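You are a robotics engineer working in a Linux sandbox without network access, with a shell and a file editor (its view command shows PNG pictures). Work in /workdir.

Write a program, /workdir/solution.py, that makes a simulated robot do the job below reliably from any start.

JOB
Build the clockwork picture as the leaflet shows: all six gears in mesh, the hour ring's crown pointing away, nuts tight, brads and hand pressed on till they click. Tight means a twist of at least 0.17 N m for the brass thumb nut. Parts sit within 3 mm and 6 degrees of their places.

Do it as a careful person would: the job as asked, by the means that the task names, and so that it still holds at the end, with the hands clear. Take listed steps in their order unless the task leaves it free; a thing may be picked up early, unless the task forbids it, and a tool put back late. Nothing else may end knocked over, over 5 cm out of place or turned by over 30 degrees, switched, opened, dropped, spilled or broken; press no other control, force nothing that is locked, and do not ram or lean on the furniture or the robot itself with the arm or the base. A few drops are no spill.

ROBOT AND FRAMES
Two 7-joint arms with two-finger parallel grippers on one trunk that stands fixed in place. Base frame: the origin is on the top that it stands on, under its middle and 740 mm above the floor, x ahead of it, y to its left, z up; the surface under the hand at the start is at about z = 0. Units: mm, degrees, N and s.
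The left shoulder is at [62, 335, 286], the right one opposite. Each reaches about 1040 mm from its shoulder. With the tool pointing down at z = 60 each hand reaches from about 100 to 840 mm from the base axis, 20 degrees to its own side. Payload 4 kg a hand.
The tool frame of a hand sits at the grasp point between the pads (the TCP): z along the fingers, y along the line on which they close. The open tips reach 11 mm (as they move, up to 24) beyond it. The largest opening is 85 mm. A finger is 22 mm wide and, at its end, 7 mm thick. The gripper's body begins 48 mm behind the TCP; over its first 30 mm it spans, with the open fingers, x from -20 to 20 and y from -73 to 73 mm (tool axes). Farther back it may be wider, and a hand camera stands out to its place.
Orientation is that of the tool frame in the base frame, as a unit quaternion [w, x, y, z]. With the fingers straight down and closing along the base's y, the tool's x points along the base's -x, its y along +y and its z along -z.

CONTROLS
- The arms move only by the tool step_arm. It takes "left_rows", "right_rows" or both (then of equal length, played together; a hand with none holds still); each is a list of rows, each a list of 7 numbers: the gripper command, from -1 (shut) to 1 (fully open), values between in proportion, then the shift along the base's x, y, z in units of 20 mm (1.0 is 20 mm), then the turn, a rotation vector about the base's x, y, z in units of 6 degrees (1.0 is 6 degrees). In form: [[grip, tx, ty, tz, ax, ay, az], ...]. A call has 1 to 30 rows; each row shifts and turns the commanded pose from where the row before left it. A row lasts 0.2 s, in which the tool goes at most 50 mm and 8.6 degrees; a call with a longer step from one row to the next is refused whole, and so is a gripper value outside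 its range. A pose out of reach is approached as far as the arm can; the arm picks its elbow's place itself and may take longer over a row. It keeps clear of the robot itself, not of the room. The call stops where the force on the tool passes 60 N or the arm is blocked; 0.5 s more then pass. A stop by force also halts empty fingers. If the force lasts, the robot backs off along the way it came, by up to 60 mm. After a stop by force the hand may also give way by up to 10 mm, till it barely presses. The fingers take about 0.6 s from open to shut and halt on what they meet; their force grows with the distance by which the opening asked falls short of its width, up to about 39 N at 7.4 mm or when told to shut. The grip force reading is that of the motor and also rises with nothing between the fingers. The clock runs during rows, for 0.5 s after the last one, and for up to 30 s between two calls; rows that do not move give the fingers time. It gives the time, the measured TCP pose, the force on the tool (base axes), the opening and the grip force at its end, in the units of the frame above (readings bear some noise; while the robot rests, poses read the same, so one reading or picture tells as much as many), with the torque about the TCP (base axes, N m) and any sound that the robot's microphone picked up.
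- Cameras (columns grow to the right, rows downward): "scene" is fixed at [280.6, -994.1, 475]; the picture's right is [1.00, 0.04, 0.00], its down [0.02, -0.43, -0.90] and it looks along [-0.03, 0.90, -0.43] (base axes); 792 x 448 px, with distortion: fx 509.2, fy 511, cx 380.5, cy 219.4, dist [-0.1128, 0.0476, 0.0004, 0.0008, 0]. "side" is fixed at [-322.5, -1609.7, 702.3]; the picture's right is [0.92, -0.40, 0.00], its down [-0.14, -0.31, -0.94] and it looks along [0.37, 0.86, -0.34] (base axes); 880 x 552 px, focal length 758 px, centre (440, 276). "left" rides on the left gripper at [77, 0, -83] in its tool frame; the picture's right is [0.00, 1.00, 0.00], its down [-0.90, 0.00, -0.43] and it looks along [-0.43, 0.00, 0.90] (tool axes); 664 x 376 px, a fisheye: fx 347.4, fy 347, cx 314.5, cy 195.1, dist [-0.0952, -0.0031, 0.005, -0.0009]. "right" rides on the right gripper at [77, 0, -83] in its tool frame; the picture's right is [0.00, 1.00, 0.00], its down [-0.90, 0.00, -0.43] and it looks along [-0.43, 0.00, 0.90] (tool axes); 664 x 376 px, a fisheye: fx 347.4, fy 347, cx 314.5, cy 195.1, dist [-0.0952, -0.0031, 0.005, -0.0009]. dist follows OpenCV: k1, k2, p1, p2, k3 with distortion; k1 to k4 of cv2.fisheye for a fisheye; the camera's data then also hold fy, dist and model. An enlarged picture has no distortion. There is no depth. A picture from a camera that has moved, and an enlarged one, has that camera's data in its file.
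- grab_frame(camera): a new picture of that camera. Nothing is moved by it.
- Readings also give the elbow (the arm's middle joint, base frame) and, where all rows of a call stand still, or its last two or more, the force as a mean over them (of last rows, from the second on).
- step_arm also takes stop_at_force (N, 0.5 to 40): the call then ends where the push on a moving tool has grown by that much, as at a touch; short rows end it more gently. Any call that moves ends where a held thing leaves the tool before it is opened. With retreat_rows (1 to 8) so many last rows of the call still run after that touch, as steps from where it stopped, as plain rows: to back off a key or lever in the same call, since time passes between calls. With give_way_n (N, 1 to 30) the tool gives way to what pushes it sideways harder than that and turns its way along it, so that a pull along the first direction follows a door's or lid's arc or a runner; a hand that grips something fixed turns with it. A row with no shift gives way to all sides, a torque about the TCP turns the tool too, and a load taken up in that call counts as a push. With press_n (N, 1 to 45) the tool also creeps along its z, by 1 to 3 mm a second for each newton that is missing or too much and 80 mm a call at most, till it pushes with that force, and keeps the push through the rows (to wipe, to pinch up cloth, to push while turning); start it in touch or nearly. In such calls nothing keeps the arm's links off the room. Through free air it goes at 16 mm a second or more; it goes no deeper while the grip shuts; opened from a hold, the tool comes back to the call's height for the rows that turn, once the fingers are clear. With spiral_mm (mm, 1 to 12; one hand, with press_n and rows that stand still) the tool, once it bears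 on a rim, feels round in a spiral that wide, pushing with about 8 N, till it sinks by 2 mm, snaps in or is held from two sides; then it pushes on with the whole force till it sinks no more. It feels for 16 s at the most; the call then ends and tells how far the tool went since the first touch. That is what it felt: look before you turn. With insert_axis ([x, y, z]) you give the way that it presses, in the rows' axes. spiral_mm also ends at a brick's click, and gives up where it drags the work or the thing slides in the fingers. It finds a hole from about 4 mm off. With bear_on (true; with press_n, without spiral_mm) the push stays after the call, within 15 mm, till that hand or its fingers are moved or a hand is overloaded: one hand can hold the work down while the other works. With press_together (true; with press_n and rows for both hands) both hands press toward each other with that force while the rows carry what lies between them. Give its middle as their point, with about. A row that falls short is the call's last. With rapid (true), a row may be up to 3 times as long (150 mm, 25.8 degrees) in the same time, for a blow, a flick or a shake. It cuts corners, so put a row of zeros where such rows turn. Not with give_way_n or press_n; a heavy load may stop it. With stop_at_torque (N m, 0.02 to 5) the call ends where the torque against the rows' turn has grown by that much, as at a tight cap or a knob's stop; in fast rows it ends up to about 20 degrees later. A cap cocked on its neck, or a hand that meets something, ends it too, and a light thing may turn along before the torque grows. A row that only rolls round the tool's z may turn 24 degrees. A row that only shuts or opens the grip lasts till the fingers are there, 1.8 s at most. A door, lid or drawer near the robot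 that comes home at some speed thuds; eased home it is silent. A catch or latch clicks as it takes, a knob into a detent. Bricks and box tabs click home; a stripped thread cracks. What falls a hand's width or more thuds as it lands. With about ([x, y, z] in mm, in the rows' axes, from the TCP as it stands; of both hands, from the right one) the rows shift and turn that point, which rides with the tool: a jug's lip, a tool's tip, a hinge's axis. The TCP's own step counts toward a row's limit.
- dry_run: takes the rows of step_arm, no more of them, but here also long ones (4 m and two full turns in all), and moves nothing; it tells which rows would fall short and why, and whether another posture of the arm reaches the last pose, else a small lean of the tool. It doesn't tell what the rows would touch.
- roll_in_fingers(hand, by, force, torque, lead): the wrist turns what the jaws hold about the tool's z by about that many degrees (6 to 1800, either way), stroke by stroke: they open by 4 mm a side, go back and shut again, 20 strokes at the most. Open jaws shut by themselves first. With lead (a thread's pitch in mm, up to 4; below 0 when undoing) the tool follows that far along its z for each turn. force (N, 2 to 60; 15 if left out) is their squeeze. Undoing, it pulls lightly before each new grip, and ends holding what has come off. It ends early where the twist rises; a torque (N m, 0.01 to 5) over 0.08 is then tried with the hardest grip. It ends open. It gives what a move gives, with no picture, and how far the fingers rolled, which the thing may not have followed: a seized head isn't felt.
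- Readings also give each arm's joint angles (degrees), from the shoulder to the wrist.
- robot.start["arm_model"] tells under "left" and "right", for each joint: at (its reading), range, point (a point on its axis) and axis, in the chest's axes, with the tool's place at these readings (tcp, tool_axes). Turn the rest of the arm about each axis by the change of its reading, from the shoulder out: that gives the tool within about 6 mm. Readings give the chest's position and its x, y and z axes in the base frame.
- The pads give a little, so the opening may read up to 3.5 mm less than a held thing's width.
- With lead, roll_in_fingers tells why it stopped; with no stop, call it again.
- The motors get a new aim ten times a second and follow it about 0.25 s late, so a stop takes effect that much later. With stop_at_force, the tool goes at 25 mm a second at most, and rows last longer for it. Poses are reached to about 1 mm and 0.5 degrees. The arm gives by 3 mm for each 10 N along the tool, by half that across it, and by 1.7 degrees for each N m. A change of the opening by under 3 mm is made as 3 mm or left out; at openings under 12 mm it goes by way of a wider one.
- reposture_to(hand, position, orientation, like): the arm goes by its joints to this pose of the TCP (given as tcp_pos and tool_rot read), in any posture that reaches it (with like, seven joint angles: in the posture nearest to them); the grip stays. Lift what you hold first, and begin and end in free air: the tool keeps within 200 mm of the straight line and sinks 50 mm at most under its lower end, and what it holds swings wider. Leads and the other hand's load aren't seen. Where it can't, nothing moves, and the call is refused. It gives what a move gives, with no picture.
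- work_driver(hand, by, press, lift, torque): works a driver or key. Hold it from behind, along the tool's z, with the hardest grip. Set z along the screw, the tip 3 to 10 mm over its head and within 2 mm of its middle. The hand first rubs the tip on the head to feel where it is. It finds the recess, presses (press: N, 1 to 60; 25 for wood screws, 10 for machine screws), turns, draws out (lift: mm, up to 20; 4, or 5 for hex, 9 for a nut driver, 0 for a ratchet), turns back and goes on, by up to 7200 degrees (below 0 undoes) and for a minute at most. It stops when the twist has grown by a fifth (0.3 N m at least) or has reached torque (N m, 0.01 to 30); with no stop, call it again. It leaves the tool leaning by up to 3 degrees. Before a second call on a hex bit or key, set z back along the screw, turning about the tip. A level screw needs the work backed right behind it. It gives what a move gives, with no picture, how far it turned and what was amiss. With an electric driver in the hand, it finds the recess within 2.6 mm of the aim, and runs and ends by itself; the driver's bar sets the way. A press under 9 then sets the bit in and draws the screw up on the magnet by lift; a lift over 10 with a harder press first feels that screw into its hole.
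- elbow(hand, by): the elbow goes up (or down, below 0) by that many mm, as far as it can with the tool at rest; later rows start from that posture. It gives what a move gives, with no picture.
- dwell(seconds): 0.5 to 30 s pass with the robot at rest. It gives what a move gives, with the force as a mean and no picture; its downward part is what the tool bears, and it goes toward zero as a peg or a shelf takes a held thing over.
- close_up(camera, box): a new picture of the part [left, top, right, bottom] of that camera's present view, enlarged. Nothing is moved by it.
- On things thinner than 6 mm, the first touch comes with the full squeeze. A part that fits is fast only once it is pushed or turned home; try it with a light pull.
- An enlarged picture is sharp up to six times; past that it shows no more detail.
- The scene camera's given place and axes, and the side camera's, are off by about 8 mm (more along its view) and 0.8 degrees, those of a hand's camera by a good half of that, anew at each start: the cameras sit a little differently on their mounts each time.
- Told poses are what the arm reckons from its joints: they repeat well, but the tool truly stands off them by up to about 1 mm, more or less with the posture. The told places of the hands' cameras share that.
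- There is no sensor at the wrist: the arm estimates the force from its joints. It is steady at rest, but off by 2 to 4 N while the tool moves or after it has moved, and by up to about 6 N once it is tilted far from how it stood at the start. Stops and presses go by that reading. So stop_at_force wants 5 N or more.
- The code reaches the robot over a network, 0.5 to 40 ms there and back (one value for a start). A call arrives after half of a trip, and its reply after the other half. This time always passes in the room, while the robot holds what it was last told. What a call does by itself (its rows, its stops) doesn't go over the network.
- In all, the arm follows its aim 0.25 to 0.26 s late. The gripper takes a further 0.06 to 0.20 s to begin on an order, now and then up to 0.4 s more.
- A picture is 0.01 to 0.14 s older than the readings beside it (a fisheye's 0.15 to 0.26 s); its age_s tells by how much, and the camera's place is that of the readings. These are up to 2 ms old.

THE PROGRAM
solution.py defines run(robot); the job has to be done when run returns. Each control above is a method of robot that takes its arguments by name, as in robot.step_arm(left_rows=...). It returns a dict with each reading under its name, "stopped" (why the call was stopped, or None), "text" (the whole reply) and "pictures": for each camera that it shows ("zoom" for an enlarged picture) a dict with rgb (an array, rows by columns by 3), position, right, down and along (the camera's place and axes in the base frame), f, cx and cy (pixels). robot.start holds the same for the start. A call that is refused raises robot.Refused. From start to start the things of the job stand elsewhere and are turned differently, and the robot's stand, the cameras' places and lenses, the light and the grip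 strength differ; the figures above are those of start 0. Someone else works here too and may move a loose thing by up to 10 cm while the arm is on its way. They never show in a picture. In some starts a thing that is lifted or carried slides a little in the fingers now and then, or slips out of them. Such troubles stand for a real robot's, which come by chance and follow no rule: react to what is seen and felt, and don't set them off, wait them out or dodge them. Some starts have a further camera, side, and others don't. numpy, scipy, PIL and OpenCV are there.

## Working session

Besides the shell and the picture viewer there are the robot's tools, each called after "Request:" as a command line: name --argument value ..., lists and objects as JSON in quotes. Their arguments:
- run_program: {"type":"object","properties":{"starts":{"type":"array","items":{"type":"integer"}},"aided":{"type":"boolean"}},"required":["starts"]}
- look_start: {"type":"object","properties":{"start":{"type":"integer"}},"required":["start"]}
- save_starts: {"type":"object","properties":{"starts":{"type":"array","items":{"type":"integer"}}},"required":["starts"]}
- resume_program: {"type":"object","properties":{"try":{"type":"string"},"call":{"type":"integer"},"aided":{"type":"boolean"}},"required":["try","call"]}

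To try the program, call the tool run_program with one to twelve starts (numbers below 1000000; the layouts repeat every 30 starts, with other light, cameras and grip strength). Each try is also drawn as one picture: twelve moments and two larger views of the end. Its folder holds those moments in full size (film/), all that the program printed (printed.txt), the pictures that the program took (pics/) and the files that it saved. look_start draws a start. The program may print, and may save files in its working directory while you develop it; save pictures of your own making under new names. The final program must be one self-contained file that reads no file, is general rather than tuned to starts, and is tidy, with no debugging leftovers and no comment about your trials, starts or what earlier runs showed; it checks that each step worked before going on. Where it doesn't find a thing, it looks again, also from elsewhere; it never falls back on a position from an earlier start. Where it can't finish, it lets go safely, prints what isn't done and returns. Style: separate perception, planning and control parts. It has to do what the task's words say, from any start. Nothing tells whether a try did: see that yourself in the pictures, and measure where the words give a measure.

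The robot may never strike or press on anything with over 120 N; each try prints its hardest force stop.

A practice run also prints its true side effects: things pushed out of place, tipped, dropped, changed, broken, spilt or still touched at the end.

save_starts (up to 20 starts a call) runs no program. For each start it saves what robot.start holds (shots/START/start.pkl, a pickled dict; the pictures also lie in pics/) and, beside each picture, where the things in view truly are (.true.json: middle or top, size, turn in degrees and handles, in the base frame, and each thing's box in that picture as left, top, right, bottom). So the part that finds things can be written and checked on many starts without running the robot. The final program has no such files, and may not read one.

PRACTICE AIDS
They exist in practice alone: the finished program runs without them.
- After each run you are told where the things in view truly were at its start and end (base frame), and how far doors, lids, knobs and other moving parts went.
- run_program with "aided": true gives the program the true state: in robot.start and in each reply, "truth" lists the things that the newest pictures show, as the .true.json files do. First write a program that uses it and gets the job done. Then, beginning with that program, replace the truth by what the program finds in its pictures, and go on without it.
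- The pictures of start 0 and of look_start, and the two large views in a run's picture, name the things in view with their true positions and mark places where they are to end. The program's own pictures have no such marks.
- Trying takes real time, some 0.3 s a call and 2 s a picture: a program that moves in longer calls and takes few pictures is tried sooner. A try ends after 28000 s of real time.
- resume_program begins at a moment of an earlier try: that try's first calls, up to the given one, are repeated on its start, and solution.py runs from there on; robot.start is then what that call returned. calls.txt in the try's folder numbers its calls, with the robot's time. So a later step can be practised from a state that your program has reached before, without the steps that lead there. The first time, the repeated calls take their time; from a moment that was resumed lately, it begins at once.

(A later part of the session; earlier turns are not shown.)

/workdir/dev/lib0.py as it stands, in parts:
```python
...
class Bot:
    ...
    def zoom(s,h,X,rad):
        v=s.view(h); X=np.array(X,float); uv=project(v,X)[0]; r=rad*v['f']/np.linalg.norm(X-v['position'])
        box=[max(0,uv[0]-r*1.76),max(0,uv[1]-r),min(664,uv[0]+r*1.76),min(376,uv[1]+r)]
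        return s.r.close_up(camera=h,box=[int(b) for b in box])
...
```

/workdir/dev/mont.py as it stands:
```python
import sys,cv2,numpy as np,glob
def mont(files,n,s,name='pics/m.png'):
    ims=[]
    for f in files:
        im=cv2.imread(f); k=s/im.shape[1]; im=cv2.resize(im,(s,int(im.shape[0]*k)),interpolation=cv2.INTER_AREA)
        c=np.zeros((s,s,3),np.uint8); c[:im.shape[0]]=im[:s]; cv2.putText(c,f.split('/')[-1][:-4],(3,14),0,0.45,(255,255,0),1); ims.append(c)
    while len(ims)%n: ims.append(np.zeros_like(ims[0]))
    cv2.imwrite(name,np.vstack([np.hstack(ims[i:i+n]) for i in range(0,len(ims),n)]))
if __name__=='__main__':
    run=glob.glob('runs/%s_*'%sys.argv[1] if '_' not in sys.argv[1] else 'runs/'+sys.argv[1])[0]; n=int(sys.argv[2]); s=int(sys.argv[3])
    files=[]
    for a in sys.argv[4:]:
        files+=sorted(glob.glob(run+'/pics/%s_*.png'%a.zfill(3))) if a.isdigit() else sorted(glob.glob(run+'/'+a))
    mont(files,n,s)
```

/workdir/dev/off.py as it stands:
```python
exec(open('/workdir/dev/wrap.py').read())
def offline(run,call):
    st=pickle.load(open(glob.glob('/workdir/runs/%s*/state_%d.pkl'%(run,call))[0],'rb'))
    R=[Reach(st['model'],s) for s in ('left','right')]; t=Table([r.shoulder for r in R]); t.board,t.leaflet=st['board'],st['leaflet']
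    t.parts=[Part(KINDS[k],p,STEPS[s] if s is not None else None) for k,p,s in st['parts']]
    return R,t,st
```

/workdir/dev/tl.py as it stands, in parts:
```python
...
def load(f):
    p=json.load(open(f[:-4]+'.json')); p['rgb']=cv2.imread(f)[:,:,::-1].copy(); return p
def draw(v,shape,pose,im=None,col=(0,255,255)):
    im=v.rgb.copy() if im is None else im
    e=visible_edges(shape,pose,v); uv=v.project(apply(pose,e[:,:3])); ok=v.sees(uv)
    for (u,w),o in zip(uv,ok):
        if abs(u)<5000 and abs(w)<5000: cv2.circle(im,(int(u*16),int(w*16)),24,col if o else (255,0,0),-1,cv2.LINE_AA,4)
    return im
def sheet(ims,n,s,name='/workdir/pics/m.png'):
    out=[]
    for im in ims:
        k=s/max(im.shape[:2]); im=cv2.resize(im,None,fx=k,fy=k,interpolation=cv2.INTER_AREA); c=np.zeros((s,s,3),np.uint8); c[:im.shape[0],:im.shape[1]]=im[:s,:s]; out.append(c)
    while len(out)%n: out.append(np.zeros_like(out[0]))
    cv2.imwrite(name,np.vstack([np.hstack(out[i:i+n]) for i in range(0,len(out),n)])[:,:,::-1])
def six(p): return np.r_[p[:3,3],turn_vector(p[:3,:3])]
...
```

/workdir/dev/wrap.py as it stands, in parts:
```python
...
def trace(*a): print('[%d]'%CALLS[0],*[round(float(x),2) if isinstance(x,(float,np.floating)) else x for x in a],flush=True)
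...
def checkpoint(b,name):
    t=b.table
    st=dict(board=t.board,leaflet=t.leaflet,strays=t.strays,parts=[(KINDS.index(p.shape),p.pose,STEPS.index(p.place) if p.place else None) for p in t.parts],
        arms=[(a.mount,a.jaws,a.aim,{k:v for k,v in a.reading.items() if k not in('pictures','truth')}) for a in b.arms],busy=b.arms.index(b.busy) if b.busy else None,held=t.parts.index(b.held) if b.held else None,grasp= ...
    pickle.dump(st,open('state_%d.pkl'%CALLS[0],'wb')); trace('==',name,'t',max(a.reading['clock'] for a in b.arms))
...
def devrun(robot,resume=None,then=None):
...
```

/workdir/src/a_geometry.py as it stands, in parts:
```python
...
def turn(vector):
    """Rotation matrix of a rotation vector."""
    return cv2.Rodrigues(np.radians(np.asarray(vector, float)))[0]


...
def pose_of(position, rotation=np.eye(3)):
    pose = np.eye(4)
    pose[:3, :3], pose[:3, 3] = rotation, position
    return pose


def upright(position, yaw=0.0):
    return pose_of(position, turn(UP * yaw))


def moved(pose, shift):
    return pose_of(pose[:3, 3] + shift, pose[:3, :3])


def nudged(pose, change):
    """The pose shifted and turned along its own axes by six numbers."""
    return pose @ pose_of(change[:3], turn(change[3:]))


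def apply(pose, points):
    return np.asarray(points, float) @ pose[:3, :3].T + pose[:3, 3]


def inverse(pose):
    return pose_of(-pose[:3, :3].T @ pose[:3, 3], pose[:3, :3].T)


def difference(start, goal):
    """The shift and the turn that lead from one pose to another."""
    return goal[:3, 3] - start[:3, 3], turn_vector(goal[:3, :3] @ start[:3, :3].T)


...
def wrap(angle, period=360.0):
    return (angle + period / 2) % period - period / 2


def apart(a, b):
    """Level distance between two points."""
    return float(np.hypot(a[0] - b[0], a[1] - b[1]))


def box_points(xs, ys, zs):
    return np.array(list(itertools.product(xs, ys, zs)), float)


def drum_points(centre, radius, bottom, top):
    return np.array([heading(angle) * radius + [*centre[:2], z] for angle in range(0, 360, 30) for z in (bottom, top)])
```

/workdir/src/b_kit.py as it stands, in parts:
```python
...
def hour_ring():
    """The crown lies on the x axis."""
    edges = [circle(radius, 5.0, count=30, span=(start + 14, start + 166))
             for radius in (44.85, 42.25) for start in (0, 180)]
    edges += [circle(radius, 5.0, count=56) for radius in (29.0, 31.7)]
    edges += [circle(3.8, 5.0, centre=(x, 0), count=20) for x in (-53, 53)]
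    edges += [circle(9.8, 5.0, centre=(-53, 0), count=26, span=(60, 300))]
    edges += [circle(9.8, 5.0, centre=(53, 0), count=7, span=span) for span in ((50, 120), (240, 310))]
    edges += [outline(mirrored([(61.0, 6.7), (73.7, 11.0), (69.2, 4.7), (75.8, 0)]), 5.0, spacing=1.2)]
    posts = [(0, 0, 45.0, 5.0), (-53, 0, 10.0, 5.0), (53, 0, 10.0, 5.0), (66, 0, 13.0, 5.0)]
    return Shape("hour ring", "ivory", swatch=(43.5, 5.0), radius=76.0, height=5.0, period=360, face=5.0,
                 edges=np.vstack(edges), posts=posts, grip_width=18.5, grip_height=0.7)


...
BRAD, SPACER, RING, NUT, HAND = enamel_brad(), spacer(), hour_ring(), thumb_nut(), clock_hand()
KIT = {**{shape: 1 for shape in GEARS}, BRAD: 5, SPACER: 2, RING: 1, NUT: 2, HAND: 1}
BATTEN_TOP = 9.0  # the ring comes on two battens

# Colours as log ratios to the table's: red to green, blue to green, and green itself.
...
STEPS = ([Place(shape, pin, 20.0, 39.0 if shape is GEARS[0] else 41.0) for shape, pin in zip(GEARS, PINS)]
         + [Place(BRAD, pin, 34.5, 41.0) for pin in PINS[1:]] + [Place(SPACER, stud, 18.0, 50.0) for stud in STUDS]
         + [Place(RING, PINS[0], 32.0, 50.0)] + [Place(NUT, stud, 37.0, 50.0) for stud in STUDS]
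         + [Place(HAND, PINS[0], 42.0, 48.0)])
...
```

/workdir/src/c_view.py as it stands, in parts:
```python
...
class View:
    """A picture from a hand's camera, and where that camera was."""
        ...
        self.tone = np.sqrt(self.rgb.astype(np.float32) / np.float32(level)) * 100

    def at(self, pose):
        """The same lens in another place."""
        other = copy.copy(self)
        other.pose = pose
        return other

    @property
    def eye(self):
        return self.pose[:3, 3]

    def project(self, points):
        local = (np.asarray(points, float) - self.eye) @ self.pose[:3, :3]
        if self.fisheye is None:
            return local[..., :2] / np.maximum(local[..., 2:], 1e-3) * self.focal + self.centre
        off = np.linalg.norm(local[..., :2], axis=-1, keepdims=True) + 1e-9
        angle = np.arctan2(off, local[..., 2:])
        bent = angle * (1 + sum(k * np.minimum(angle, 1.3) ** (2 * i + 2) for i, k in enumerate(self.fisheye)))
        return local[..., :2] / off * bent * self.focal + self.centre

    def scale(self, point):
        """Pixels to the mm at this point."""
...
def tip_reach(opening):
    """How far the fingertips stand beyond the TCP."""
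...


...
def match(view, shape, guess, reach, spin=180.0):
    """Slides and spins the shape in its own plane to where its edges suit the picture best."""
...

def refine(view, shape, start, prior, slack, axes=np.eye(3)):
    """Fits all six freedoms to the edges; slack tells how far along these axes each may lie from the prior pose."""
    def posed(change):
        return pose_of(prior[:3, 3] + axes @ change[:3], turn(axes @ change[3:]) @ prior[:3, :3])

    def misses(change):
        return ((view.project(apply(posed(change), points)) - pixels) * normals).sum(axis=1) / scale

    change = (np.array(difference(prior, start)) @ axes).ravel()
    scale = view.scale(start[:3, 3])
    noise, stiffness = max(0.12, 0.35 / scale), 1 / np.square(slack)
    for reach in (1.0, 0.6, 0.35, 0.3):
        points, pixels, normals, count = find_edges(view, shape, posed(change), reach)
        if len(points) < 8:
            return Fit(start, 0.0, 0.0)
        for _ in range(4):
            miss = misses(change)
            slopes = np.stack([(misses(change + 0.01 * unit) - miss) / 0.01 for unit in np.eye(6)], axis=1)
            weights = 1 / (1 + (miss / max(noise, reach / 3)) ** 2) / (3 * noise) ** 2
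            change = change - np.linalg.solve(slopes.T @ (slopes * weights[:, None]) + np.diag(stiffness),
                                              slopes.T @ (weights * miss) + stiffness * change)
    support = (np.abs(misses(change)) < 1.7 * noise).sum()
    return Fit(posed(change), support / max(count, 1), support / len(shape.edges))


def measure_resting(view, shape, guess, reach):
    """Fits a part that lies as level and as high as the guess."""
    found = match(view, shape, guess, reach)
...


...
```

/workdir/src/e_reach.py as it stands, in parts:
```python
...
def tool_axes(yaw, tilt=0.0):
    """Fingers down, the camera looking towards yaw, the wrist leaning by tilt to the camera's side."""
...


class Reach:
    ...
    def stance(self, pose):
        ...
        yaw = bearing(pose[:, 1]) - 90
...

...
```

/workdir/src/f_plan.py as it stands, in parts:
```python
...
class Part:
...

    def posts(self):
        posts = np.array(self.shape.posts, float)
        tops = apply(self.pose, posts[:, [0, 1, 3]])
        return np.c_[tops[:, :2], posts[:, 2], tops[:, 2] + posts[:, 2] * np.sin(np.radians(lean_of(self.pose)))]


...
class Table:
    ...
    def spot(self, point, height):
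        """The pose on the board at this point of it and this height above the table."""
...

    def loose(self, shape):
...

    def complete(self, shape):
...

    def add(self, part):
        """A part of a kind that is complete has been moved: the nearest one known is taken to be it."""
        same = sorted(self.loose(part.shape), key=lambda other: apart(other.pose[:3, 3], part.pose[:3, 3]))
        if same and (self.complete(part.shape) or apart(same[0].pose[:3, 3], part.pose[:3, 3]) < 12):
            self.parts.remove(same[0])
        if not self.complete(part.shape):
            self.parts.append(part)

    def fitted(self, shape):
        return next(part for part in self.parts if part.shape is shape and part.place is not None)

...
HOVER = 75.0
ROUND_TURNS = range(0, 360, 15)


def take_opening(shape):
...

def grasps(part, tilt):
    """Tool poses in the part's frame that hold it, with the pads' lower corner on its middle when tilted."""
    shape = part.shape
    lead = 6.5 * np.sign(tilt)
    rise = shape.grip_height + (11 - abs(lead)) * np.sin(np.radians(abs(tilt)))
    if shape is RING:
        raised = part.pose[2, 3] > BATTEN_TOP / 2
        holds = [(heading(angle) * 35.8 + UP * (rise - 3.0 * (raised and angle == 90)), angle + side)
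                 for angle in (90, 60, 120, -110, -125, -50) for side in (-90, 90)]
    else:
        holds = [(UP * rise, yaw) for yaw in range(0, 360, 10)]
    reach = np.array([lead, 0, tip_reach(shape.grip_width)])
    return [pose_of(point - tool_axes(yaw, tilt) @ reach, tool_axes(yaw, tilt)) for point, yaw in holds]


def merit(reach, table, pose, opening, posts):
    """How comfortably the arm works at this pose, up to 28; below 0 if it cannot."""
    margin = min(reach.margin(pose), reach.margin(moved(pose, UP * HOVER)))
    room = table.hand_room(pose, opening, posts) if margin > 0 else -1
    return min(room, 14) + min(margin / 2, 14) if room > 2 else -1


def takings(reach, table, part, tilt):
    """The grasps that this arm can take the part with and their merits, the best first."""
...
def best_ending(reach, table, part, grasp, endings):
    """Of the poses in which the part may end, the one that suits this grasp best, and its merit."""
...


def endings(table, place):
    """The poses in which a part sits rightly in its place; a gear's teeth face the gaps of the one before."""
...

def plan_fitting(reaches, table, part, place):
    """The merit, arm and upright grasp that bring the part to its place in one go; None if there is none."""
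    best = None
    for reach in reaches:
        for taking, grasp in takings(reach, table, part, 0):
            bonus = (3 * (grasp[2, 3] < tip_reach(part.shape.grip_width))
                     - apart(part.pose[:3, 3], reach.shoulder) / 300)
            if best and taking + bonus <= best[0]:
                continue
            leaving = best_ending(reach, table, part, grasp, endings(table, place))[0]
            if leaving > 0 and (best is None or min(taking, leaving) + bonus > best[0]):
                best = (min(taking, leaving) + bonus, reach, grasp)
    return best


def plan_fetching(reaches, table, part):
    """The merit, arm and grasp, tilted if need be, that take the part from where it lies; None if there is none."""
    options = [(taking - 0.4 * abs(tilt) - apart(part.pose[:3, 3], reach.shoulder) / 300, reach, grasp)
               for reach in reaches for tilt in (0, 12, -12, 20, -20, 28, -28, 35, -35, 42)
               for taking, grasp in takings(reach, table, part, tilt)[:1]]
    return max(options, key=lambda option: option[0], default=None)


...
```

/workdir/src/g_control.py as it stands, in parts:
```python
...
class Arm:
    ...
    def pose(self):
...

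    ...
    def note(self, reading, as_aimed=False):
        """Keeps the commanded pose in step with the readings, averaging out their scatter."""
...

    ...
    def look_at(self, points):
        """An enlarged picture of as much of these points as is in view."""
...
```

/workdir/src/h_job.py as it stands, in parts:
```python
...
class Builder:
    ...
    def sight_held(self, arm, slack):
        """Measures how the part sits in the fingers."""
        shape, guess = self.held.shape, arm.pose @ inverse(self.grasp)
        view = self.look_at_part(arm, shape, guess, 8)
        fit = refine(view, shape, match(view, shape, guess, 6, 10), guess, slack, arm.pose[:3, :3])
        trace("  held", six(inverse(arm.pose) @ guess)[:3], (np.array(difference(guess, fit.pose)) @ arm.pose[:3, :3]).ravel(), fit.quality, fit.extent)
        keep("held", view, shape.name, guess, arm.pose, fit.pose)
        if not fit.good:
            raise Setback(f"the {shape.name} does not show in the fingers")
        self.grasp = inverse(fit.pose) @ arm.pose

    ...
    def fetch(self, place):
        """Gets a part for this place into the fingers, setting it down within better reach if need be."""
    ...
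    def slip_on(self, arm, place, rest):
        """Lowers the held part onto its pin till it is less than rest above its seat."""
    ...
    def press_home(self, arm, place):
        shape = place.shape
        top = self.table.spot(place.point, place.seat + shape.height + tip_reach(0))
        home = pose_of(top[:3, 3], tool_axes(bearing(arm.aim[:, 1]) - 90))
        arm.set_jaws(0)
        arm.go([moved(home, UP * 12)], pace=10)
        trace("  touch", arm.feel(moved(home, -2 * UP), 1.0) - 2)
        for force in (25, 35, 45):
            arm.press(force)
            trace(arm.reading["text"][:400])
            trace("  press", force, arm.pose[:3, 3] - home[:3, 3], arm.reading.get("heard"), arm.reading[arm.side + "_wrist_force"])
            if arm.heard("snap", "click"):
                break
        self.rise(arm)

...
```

View /workdir/runs/016_start6/film.png

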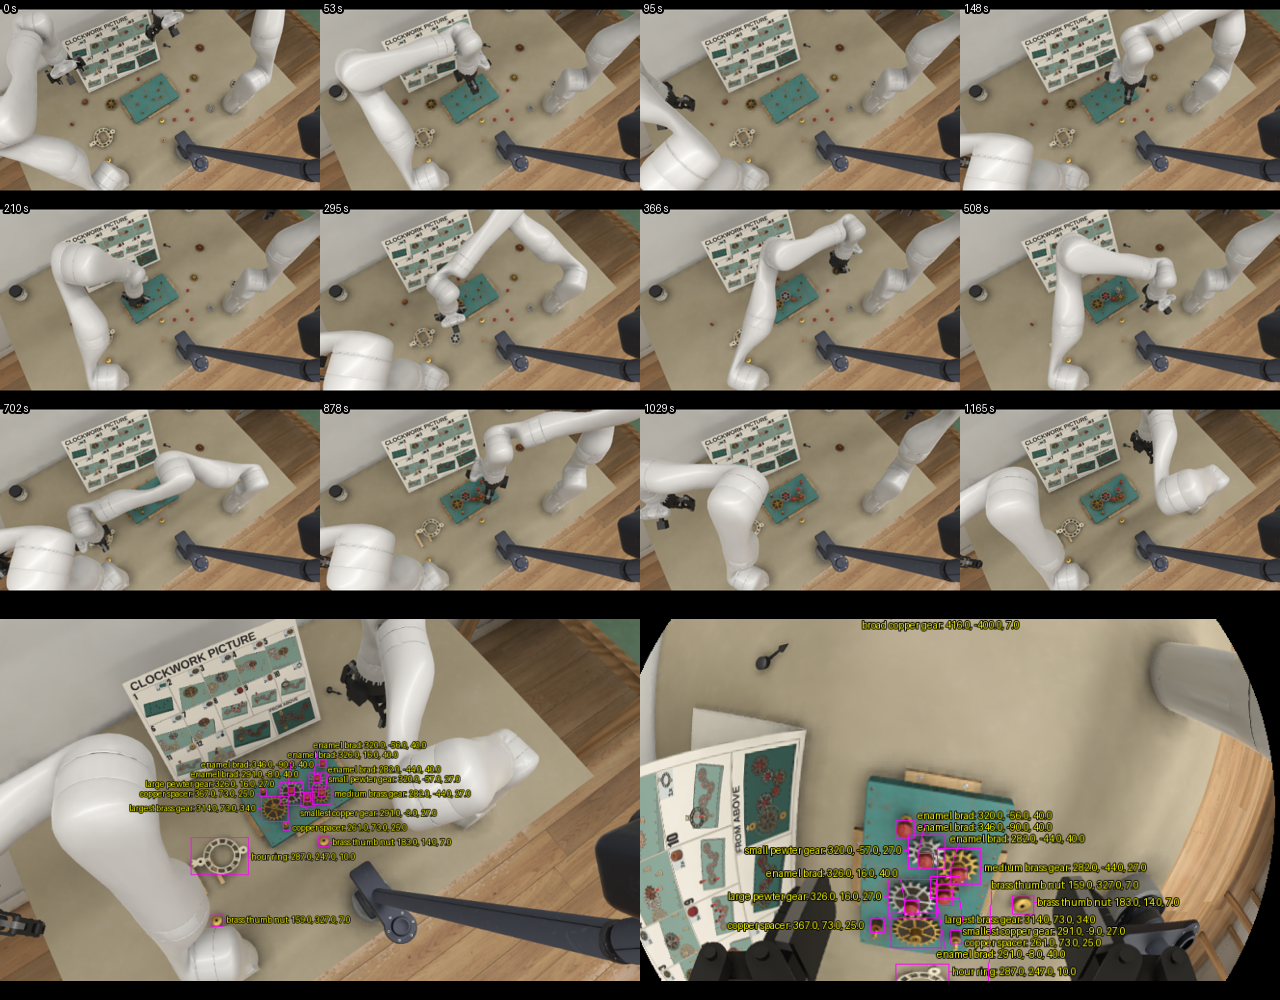

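```bash
cd /workdir; ls runs/016_start6/pics | grep png | tr '\n' ' ' | cut -c1-1500; sed -n 120,135p runs/016_start6/printed.txt | cut -c1-200; python - <<'E'
import json,glob
for s in range(10):
    T={}
    for f in glob.glob(f'shots/{s}/pics/*.true.json'):
        for t in json.load(open(f))['things']: T[(t['name'],tuple(t['centre']))]=t
    print(s,[ (t['centre'],t.get('turn'),t.get('size'),{k:v for k,v in t.items() if k not in('name','centre','size','box','turn')}) for k,t in T.items() if 'ring' in k[0]])
E
```

```text
284_zoom.png 285_left.png 286_right.png 289_zoom.png 293_zoom.png 296_zoom.png 297_zoom.png 308_zoom.png 312_zoom.png 317_zoom.png 320_zoom.png 321_zoom.png 331_zoom.png 334_zoom.png 338_zoom.png 341_zoom.png 342_zoom.png 353_zoom.png 357_zoom.png 361_zoom.png 366_zoom.png 367_zoom.png 377_zoom.png 382_zoom.png 386_zoom.png 389_zoom.png 390_zoom.png 400_zoom.png 403_zoom.png 407_zoom.png 410_zoom.png 411_zoom.png 417_zoom.png 419_zoom.png 424_zoom.png 427_zoom.png 428_zoom.png 434_zoom.png 439_zoom.png 443_zoom.png 453_zoom.png 455_left.png 456_zoom.png 457_zoom.png 458_zoom.png 459_zoom.png 462_left.png 463_zoom.png 464_zoom.png 465_zoom.png 466_zoom.png 467_zoom.png 469_left.png 470_zoom.png 471_zoom.png 472_zoom.png 473_zoom.png 474_zoom.png 476_left.png 477_zoom.png 478_zoom.png 479_zoom.png 480_zoom.png 481_zoom.png 482_zoom.png 483_zoom.png 485_left.png 486_zoom.png 487_zoom.png 488_zoom.png 489_zoom.png 490_zoom.png 491_zoom.png 493_left.png 494_zoom.png 496_left.png 497_zoom.png 498_zoom.png 499_zoom.png 500_zoom.png 501_zoom.png 502_zoom.png 503_zoom.png 504_zoom.png 507_left.png 508_zoom.png 509_zoom.png 510_zoom.png 513_right.png 514_zoom.png 515_zoom.png 516_zoom.png 517_zoom.png 518_zoom.png 520_right.png 521_zoom.png 522_zoom.png 523_zoom.png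 524_zoom.png 525_zoom.png 526_zoom.png 528_right.png 529_zoom.png 530_zoom.png 531_zoom.png 532_zoom.png 534_right.png 535_zoom.png 536_zoom.png 539_right.png 540_zoom.png 541_zoom.png 542_zoom.png 544_right.png 548_left.pn
[352]   touch 1.8
[353]     heard snap
[353] clock: 624.2
left_tcp_pos: [347.9, -92.0, 69.7]
left_tool_rot: [0.0, 0.878, -0.479, 0.001]
left_wrist_force: [-6.2, 5.9, 24.2]
left_mean force: [-5.6, 5.53, 21.91]
left_torque: [0.17, 0.02, 0.13]
left_opening: 0.0
left_finger_force: 34.6
left_joint angles: [49.4, 43.0, -10.0, 91.2, 9.5, 46.6, -6.1]
left_elbow: [250.2, 116.1, 593.9]
right_tcp_pos: [271.8, -582.7, 336.0]
right_tool_rot: [0.001, 0.81
[353]   press 25 [-0.16 -0.76  0.2 ] snap [-6.2, 5.9, 24.2]
[354]     again (array([ -0.6,   0.8, -12.1]), array([0.16, 0.05, 0.  ]))
0 [([268.0, 202.0, 12.0], None, [90.0, 139.0, 5.0], {'yaw': -1.0, 'tilt': 0, 'foot_top_z': [9.0, 14.0]})]
1 [([257.0, 406.0, 12.0], None, [90.0, 139.0, 5.0], {'yaw': -11.0, 'tilt': 0, 'foot_top_z': [9.0, 14.0]})]
2 [([215.0, 202.0, 12.0], None, [90.0, 139.0, 5.0], {'yaw': 0.0, 'tilt': 0, 'foot_top_z': [9.0, 14.0]})]
3 [([219.0, 451.0, 12.0], None, [90.0, 139.0, 5.0], {'yaw': 2.0, 'tilt': 0, 'foot_top_z': [9.0, 14.0]})]
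4 [([265.0, 302.0, 12.0], None, [90.0, 139.0, 5.0], {'yaw': 0.0, 'tilt': 0, 'foot_top_z': [9.0, 14.0]})]
5 [([265.0, 302.0, 12.0], None, [90.0, 139.0, 5.0], {'yaw': 0.0, 'tilt': 0, 'foot_top_z': [9.0, 14.0]})]
6 [([265.0, 302.0, 12.0], None, [90.0, 139.0, 5.0], {'yaw': 0.0, 'tilt': 0, 'foot_top_z': [9.0, 14.0]})]
7 [([265.0, 102.0, 12.0], None, [90.0, 139.0, 5.0], {'yaw': 0.0, 'tilt': 0, 'foot_top_z': [9.0, 14.0]})]
8 [([265.0, 202.0, 12.0], None, [90.0, 139.0, 5.0], {'yaw': 0.0, 'tilt': 0, 'foot_top_z': [9.0, 14.0]})]
9 [([270.0, 403.0, 12.0], None, [90.0, 139.0, 5.0], {'yaw': -7.0, 'tilt': 0, 'foot_top_z': [9.0, 14.0]})]
```

```bash
cd /workdir; python dev/mont.py 016 3 520 439 443 453 428 434 427
```

```text
(no output)
```

View /workdir/pics/m.png

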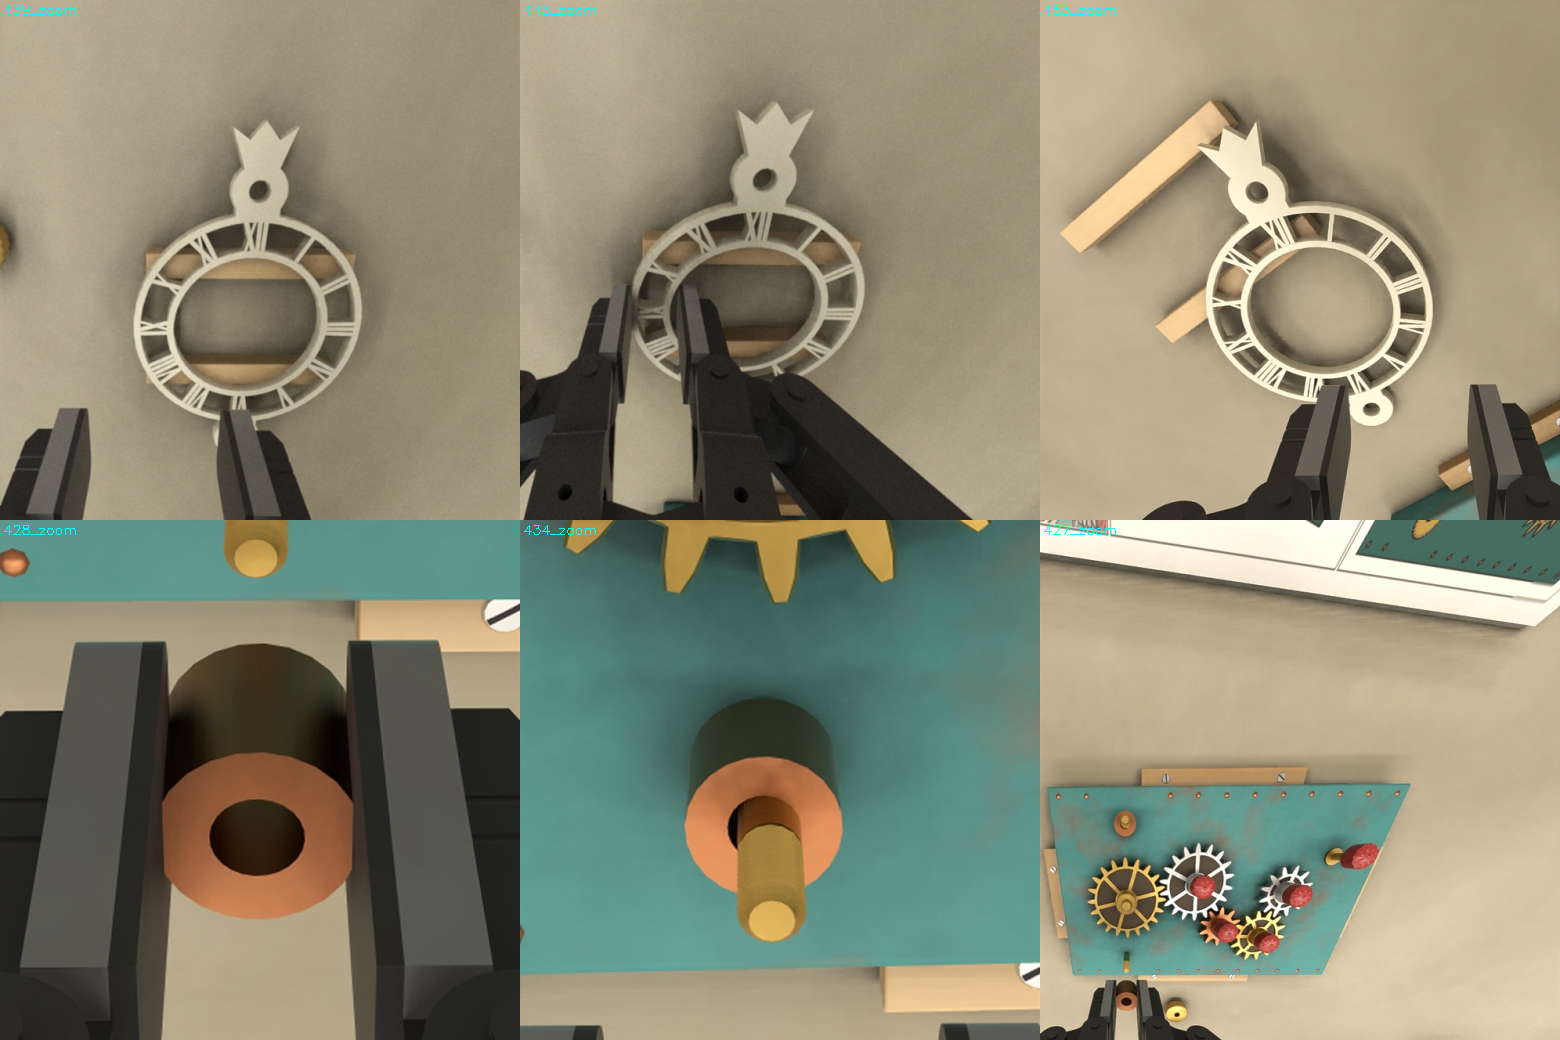

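```bash
cd /workdir; python - <<'E'
def sub(p,a,b):
    s=open(p).read(); assert s.count(a)==1,(p,a,s.count(a)); open(p,'w').write(s.replace(a,b))
# refine about a pivot frame
sub('src/c_view.py','''def refine(view, shape, start, prior, slack, axes=np.eye(3)):
    """Fits all six freedoms to the edges; slack tells how far along these axes each may lie from the prior pose."""
    def posed(change):
        return pose_of(prior[:3, 3] + axes @ change[:3], turn(axes @ change[3:]) @ prior[:3, :3])
''','''def refine(view, shape, start, prior, slack, pivot=None):
    """Fits all six freedoms to the edges; slack tells how far each may lie from the prior, in the pivot's frame."""
    def posed(change):
        return nudged(pivot, change) @ inverse(pivot) @ prior
''')
sub('src/c_view.py','''    change = (np.array(difference(prior, start)) @ axes).ravel()
''','''    pivot = prior if pivot is None else pivot
    change = np.ravel(difference(np.eye(4), inverse(pivot) @ start @ inverse(prior) @ pivot))
''')
sub('src/b_kit.py','grip_width=18.5, grip_height=0.7)','grip_width=19.6, grip_height=0.7)')
sub('src/b_kit.py','''BATTEN_TOP = 9.0  # the ring comes on two battens
''','''LUG = 53.0  # from the ring's middle to its holes
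BATTEN_TOP = 9.0  # the ring comes on two battens
BATTENS = box_points((-24, 24), range(-40, 41, 8), (0,))
''')
sub('src/f_plan.py','''        if not self.complete(part.shape):
            self.parts.append(part)
''','''        if not self.complete(part.shape):
            self.parts.append(part)
        if part.shape is RING and part.raised and not self.strays:
            self.strays = [(x, y, 7.0, BATTEN_TOP) for x, y, _ in apply(part.pose, BATTENS)]
''')
sub('src/f_plan.py','''    def posts(self):
        posts = np.array(self.shape.posts, float)
''','''    @property
    def raised(self):
        return self.pose[2, 3] > BATTEN_TOP / 2

    def posts(self):
        posts = np.array(self.shape.posts, float)
''')
s=open('src/f_plan.py').read()
a=s.index('def grasps(part, tilt):'); b=s.index('def merit(')
s=s[:a]+'''def hub_grasps(shape, tilt):
    """Tool poses in a part's frame that hold it by its middle, with the pads' lower corner when tilted."""
    lead = 6.5 * np.sign(tilt)
    tips = UP * (shape.grip_height + (11 - abs(lead)) * np.sin(np.radians(abs(tilt))))
    reach = np.array([lead, 0, tip_reach(shape.grip_width)])
    return [pose_of(tips - tool_axes(yaw, tilt) @ reach, tool_axes(yaw, tilt)) for yaw in range(0, 360, 10)]


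def lug_grasps(ring, tilt):
    """Tool poses in the ring's frame that hold it by one of its lugs, as deep as the table allows."""
    found = []
    for side, yaw in itertools.product((1, -1), (0, 180)):
        axes = tool_axes(yaw, tilt)
        middle = np.array([side * (LUG + 4.5), 0, RING.height / 2])
        free = apply(ring.pose, middle)[2] - (1.5 if ring.raised else RING.grip_height)
        depth = min(7.0, (free - 11 * abs(axes[2, 0])) / abs(axes[2, 2]))
        if depth + 4.5 * side * axes[0, 2] > 0.4:
            found.append(pose_of(middle + axes[:, 2] * (depth - tip_reach(RING.grip_width)), axes))
    return found


def grasps(part, tilt):
    return lug_grasps(part, tilt) if part.shape is RING else hub_grasps(part.shape, tilt)


def pinch_of(shape, grasp):
    """The point between the pads about which a held part may swing, in the tool's frame."""
    point = [np.sign(grasp[0, 3]) * LUG, 0, RING.height / 2] if shape is RING else UP * (shape.grip_height + 4)
    return apply(inverse(grasp), point)


'''+s[b:]
a=s.index('def plan_fitting('); b=s.index('def plan_fetching(')
s=s[:a]+'''def plan_fitting(reaches, table, part, place):
    """The merit, arm and grasp that bring the part to its place in one go; None if there is none."""
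    best = None
    for reach, tilt in itertools.product(reaches, TILTS[:7] if part.shape is RING else (0,)):
        bonus = -0.3 * abs(tilt) - apart(part.pose[:3, 3], reach.shoulder) / 150
        for taking, grasp in takings(reach, table, part, tilt):
            if best and taking + bonus <= best[0]:
                break
            leaving = best_ending(reach, table, part, grasp, endings(table, place))[0]
            if leaving > 0 and (best is None or min(taking, leaving) + bonus > best[0]):
                best = (min(taking, leaving) + bonus, reach, grasp)
    return best


'''+s[b:]
s=s.replace("for tilt in (0, 12, -12, 20, -20, 28, -28, 35, -35, 42)","for tilt in TILTS")
s=s.replace("ROUND_TURNS = range(0, 360, 15)\n","ROUND_TURNS = range(0, 360, 15)\nTILTS = (0, 12, -12, 20, -20, 28, -28, 35, -35, 42)\n")
open('src/f_plan.py','w').write(s)
sub('src/h_job.py','''        fit = refine(view, shape, match(view, shape, guess, 6, 10), guess, slack, arm.pose[:3, :3])
''','''        pinch = arm.pose @ pose_of(pinch_of(shape, self.grasp))
        fit = refine(view, shape, match(view, shape, guess, 6, 10), guess, slack, pinch)
''')
sub('src/h_job.py','''            trace(arm.reading["text"][:400])
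''','')
E
cat dev/t3b.py; cat > dev/t4.py <<'E'
exec(open('/workdir/dev/off.py').read())
R,t,st=offline('016',388)
ring=t.loose(RING)[0]; b0=t.board.copy(); l0=t.leaflet.copy(); P0=[(p,p.pose.copy()) for p in t.parts]
for (x,y,yaw) in [(268,202,-1),(257,406,-11),(215,202,0),(219,451,2),(265,302,0),(265,102,0),(270,403,-7),(215,302,0),(215,352,8),(215,402,-10),(265,452,10)]:
  sh=np.array([x-265,y-302,0.]); t.board=moved(b0,sh); t.leaflet=moved(l0,sh)
  for p,q in P0: p.pose=moved(q,sh)
  t.parts=[p for p,q in P0 if p.place or p is ring]
  for z in (9,0):
    ring.pose=upright([x,y-7,z],90+yaw)
    pl=plan_fitting(R,t,ring,STEPS[13])
    if pl:
        g=pl[2]; print(x,y,z,round(pl[0],1),'LR'[R.index(pl[1])],g[:3,3],'take',pl[1].stance(ring.pose@g),'leave',pl[1].stance(endings(t,STEPS[13])[0]@g))
    else: print(x,y,z,None,plan_fetching(R,t,ring))
E
python dev/t4.py
```

```text
exec(open('/workdir/dev/tl.py').read())
import pickle,collections
rows=pickle.load(open('/workdir/dev/rows.pkl','rb'))
D=collections.defaultdict(list)
for run,k,name,t,m,r,sc,res,eye in rows:
    for n,q,sup,fr,c,p in res:
        if name=='-' and n=='clock hand' and c[2]<-0.6 and fr>0.4: name=n
    for n,q,sup,fr,c,p in res:
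        D[(n,n==name)].append((q,fr,*c,r,sc,apart(p[:3,3],t['centre']),name,run,k))
for s in KIT:
    a=D[(s.name,True)]
    if a:
        A=np.array([x[:8] for x in a]); print(s.name,len(a)); 
        for i,n in enumerate(['q','fr','RG','BG','G','r','sc','err']): print('  ',n,np.percentile(A[:,i],[0,15,50,100]),end='')
        print()
    b=sorted(D[(s.name,False)],key=lambda x:-x[1])[:4]
    print('   false',[(round(x[0],2),round(x[1],2),np.array(x[2:5]).round(1).tolist(),x[8][:12]) for x in b])
268 202 9 17.3 L [-57.5    0.    19.72] take [-42.92 282.67  52.92 -48.08   0.  ] leave [ -60.67  410.24   75.92 -119.21    0.  ]
268 202 0 20.8 R [57.5   0.   24.92] take [ 70.26 618.85  49.12  18.74   0.  ] leave [ 43.76 437.49  81.12 -43.64   0.  ]
257 406 9 15.2 L [61.08 -0.   19.34] take [ 41.02 292.87  45.77  37.98  12.  ] leave [-22.34 403.26  68.77  22.46  12.  ]
257 406 0 13.0 L [57.5   0.   24.92] take [ 31.1  242.87  49.12  47.9    0.  ] leave [-26.7  341.37  81.12  26.82   0.  ]
215 202 9 16.6 R [57.5   0.   19.72] take [ 75.1  602.77  52.92  14.9    0.  ] leave [ 49.01 400.89  75.92 -48.89   0.  ]
215 202 0 20.9 R [57.5   0.   24.92] take [ 75.1  602.77  49.12  14.9    0.  ] leave [ 49.01 400.89  81.12 -48.89   0.  ]
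219 451 9 15.3 L [61.08 -0.   19.34] take [ 57.15 285.04  45.77  34.85  12.  ] leave [-17.91 352.06  68.77  18.03  12.  ]
219 451 0 None None
265 302 9 14.6 R [-57.5    0.    19.72] take [ 70.14 603.39  52.92  19.86   0.  ] leave [ 63.8  448.42  75.92 -63.69   0.  ]
265 302 0 16.5 R [52.36  0.   26.68] take [ 71.51 646.28  44.1   18.49 -12.  ] leave [ 58.84 470.31  76.1  -58.72 -12.  ]
265 102 9 18.2 L [57.5   0.   19.72] take [-40.89 271.17  52.92 130.89   0.  ] leave [-55.62 554.23  75.92  55.74   0.  ]
265 102 0 22.4 L [57.5   0.   24.92] take [-40.89 271.17  49.12 130.89   0.  ] leave [-55.62 554.23  81.12  55.74   0.  ]
270 403 9 16.5 L [57.5   0.   19.72] take [ 29.56 249.48  52.92  53.44   0.  ] leave [-26.19 354.35  75.92  26.31   0.  ]
270 403 0 16.2 L [57.5   0.   24.92] take [ 29.56 249.48  49.12  53.44   0.  ] leave [-26.19 354.35  81.12  26.31   0.  ]
215 302 9 14.7 R [-57.5    0.    19.72] take [ 74.72 588.29  52.92  15.28   0.  ] leave [ 69.81 428.7   75.92 -69.69   0.  ]
215 302 0 16.6 R [52.36  0.   26.68] take [ 75.81 632.2   44.1   14.19 -12.  ] leave [ 64.34 446.5   76.1  -64.22 -12.  ]
215 352 9 14.4 R [-57.5    0.    19.72] take [ 75.23 639.19  52.92  22.77   0.  ] leave [ 71.89 475.94  75.92 -71.77   0.  ]
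215 352 0 16.0 R [52.36  0.   26.68] take [ 76.7  681.29  44.1   21.3  -12.  ] leave [ 66.86 492.04  76.1  -66.74 -12.  ]
215 402 9 15.5 L [61.08 -0.   19.34] take [ 46.85 258.53  45.77  33.15  12.  ] leave [-25.41 366.46  68.77  25.53  12.  ]
215 402 0 14.0 R [-57.5    0.    24.92] take [ 77.76 683.92  49.12   2.24   0.  ] leave [ 73.59 523.69  81.12 -73.47   0.  ]
265 452 9 18.7 L [57.5   0.   19.72] take [ 41.35 259.78  52.92  58.65   0.  ] leave [-18.94 330.88  75.92  19.06   0.  ]
265 452 0 21.1 L [57.5   0.   24.92] take [ 41.35 259.78  49.12  58.65   0.  ] leave [-18.94 330.88  81.12  19.06   0.  ]
```

```bash
cd /workdir; cat > solution.py <<'E'
exec(open('/workdir/dev/wrap.py').read())
def go(b):
    ring=b.table.loose(RING)[0]; b.table.add(ring)
    b.fit(STEPS[13]); checkpoint(b,'ring on')
    b.fetch(STEPS[14]); b.slip_on(b.busy,STEPS[14],11.5); checkpoint(b,'nut on')
    arm=b.busy
    for k in range(12):
        r=arm.robot.roll_in_fingers(hand=arm.side, by=360, lead=1.0, torque=0.22); arm.note(r)
        trace("  roll", six(arm.pose)[:3], arm.opening, arm.reading[arm.side+'_wrist_force'],arm.reading[arm.side+'_torque'],[line for line in r["text"].split("\n") if not line.startswith(("left_", "right_", "chest"))])
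        arm.look_at(apply(b.table.spot(STUDS[0],37),drum_points((0,0),25,0,14)))
        if r['stopped']: break
def run(robot): devrun(robot,('016',388),go)
E
```

```text
(no output)
```

Request:
resume_program --try "016_start6" --call 388 --aided true

```text
start 6: the program crashed; ended at 741 s after 30 calls; force stops 0; side effects: none; picture: runs/017_start6/film.png
truly, at the start (base frame, mm): largest brass gear middle [393.0, 180.0, 14.0], turned 87.0 degrees; large pewter gear middle [130.0, -422.0, 7.0], turned -96.0 degrees; smallest copper gear middle [478.0, 289.0, 7.0], turned 115.0 degrees; medium brass gear middle [284.0, -259.0, 7.0], turned -104.0 degrees; small pewter gear middle [102.0, -225.0, 7.0], turned 19.0 degrees; broad copper gear middle [415.0, -400.0, 7.0], turned -42.0 degrees; copper spacer middle [97.0, 62.0, 7.0], turned -79.0 degrees; copper spacer middle [407.0, 397.0, 7.0], turned -131.0 degrees; hour ring middle [265.0, 302.0, 12.0], turned 0.0 degrees; enamel brad middle [155.0, -121.0, 6.0], turned -3.0 degrees; enamel brad middle [107.0, -113.0, 6.0], turned 136.0 degrees; enamel brad middle [242.0, -187.0, 6.0], turned -6.0 degrees; enamel brad middle [152.0, -41.0, 6.0], turned 146.0 degrees; enamel brad middle [438.0, -8.0, 6.0], turned -83.0 degrees; brass thumb nut middle [183.0, 14.0, 7.0], turned -132.0 degrees; brass thumb nut middle [159.0, 327.0, 7.0], turned -108.0 degrees
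truly, at the end (base frame, mm): largest brass gear middle [315.0, 73.0, 34.0], turned 163.0 degrees; large pewter gear middle [327.0, 16.0, 27.0], turned -56.0 degrees; smallest copper gear middle [292.0, -9.0, 27.0], turned -106.0 degrees; medium brass gear middle [283.0, -44.0, 27.0], turned -91.0 degrees; small pewter gear middle [320.0, -57.0, 27.0], turned -70.0 degrees; broad copper gear middle [416.0, -400.0, 7.0], turned -28.0 degrees; copper spacer middle [263.0, 74.0, 25.0], turned 11.0 degrees; copper spacer middle [369.0, 73.0, 25.0], turned -26.0 degrees; hour ring middle [322.0, 72.0, 35.0], turned -91.0 degrees; enamel brad middle [282.0, -44.0, 40.0], turned 90.0 degrees; enamel brad middle [292.0, -8.0, 40.0], turned -121.0 degrees; enamel brad middle [347.0, -90.0, 40.0], turned 120.0 degrees; enamel brad middle [327.0, 16.0, 40.0], turned 165.0 degrees; enamel brad middle [320.0, -57.0, 40.0], turned 135.0 degrees; brass thumb nut middle [183.0, 14.0, 7.0], turned -132.0 degrees; brass thumb nut middle [159.0, 327.0, 7.0], turned -108.0 degrees
[394]   lies hour ring right [264.67 295.03   9.     0.17  -0.22  89.85] 0.81 0.81 [ 70.23 603.56  52.79  19.92  -0.17]
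[396]     feel [ 0.27 -0.33 -0.22] [-0.9, 0.5, 1.2] None
[397]   opening 20.0 [ 0.27 -0.33 -0.12]
[398]   held [57.88 -0.45 19.43] [-0.24  0.06  0.26  0.02 -0.06  0.1 ] 0.82 0.75
[401]   board [313.78   0.24  17.68  -0.02   0.04  -1.05]
[402]   held [57.64 -0.4  19.7 ] [-0.51 -0.14  0.13 -0.    0.07  0.1 ] 0.8 0.72
[404]     feel [0.16 0.18 1.05] [-1.8, -0.7, 3.5] None
[404]   short 0.05 [0.16 0.18] [-1.8, -0.7, 3.5] None
[407]   seat [ 0.3   0.13  0.05  0.12 -0.43  0.06] 0.75 0.74
[407] == ring on t 723.5
[410]   lies brass thumb nut left [182.83  14.87  -0.01   0.    -0.04  -0.03] 0.57 0.45 [-68.71 337.82  51.64  88.68  -0.01]
Traceback (most recent call last):
  File "solution.py", line 12, in run
    def run(robot): devrun(robot,('016',388),go)
                    ~~~~~~^^^^^^^^^^^^^^^^^^^^^^
  File "<string>", line 43, in devrun
  File "solution.py", line 5, in go
    b.fetch(STEPS[14]); b.slip_on(b.busy,STEPS[14],11.5); checkpoint(b,'nut on')
    ~~~~~~~^^^^^^^^^^^
  File "src", line 1260, in fetch
  File "src", line 1198, in take
<run_path>.Setback: the brass thumb nut was not where it had been
```

```bash
cd /workdir; ls runs/017_start6/pics | grep png | tr '\n' ' '; cat > dev/t5.py <<'E'
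exec(open('/workdir/dev/off.py').read())
R,t,st=offline('017',407)
fs=sorted(glob.glob('/workdir/runs/017_start6/pics/*zoom.png'))
ims=[]
for f in fs[:6]: ims.append(load(f)['rgb'])
sheet(ims,3,520)
E
python dev/t5.py
```

```text
436_zoom.png 437_left.png 438_right.png 443_zoom.png 447_zoom.png 450_zoom.png 451_zoom.png 456_zoom.png 459_zoom.png 462_left.png 463_zoom.png 464_zoom.png 465_zoom.png 466_zoom.png 467_zoom.png 468_zoom.png 
```

View /workdir/pics/m.png

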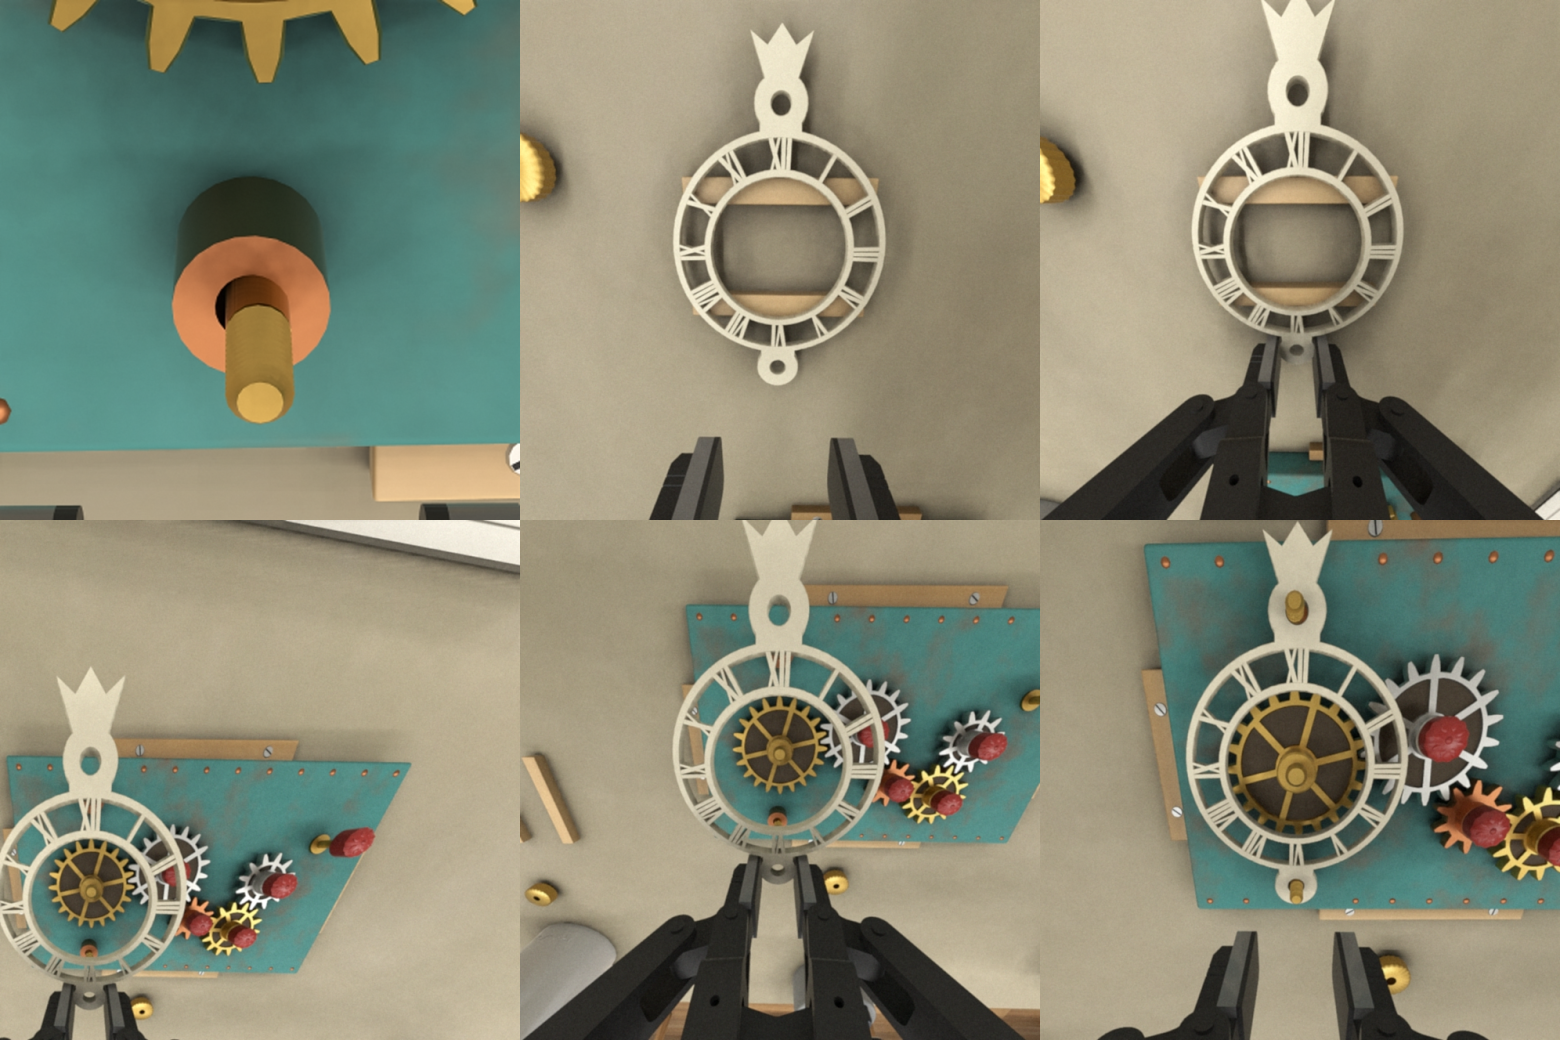

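```bash
cd /workdir; cat > dev/t5.py <<'E'
exec(open('/workdir/dev/off.py').read())
R,t,st=offline('017',407)
v=View(load('/workdir/runs/017_start6/pics/459_zoom.png'),st['arms'][0][0])
fit=measure_resting(v,NUT,upright([182.8,14.8,0]),12); print(six(fit.pose),fit.quality,fit.extent)
big=lambda im: cv2.resize(im[130:530,130:530],None,fx=2,fy=2,interpolation=cv2.INTER_CUBIC)
sheet([big(v.rgb),big(draw(v,NUT,fit.pose))],2,780)
E
python dev/t5.py
```

```text
[182.83  14.88   0.     0.01  -0.02   0.  ] 0.5652173913043478 0.4513888888888889
```

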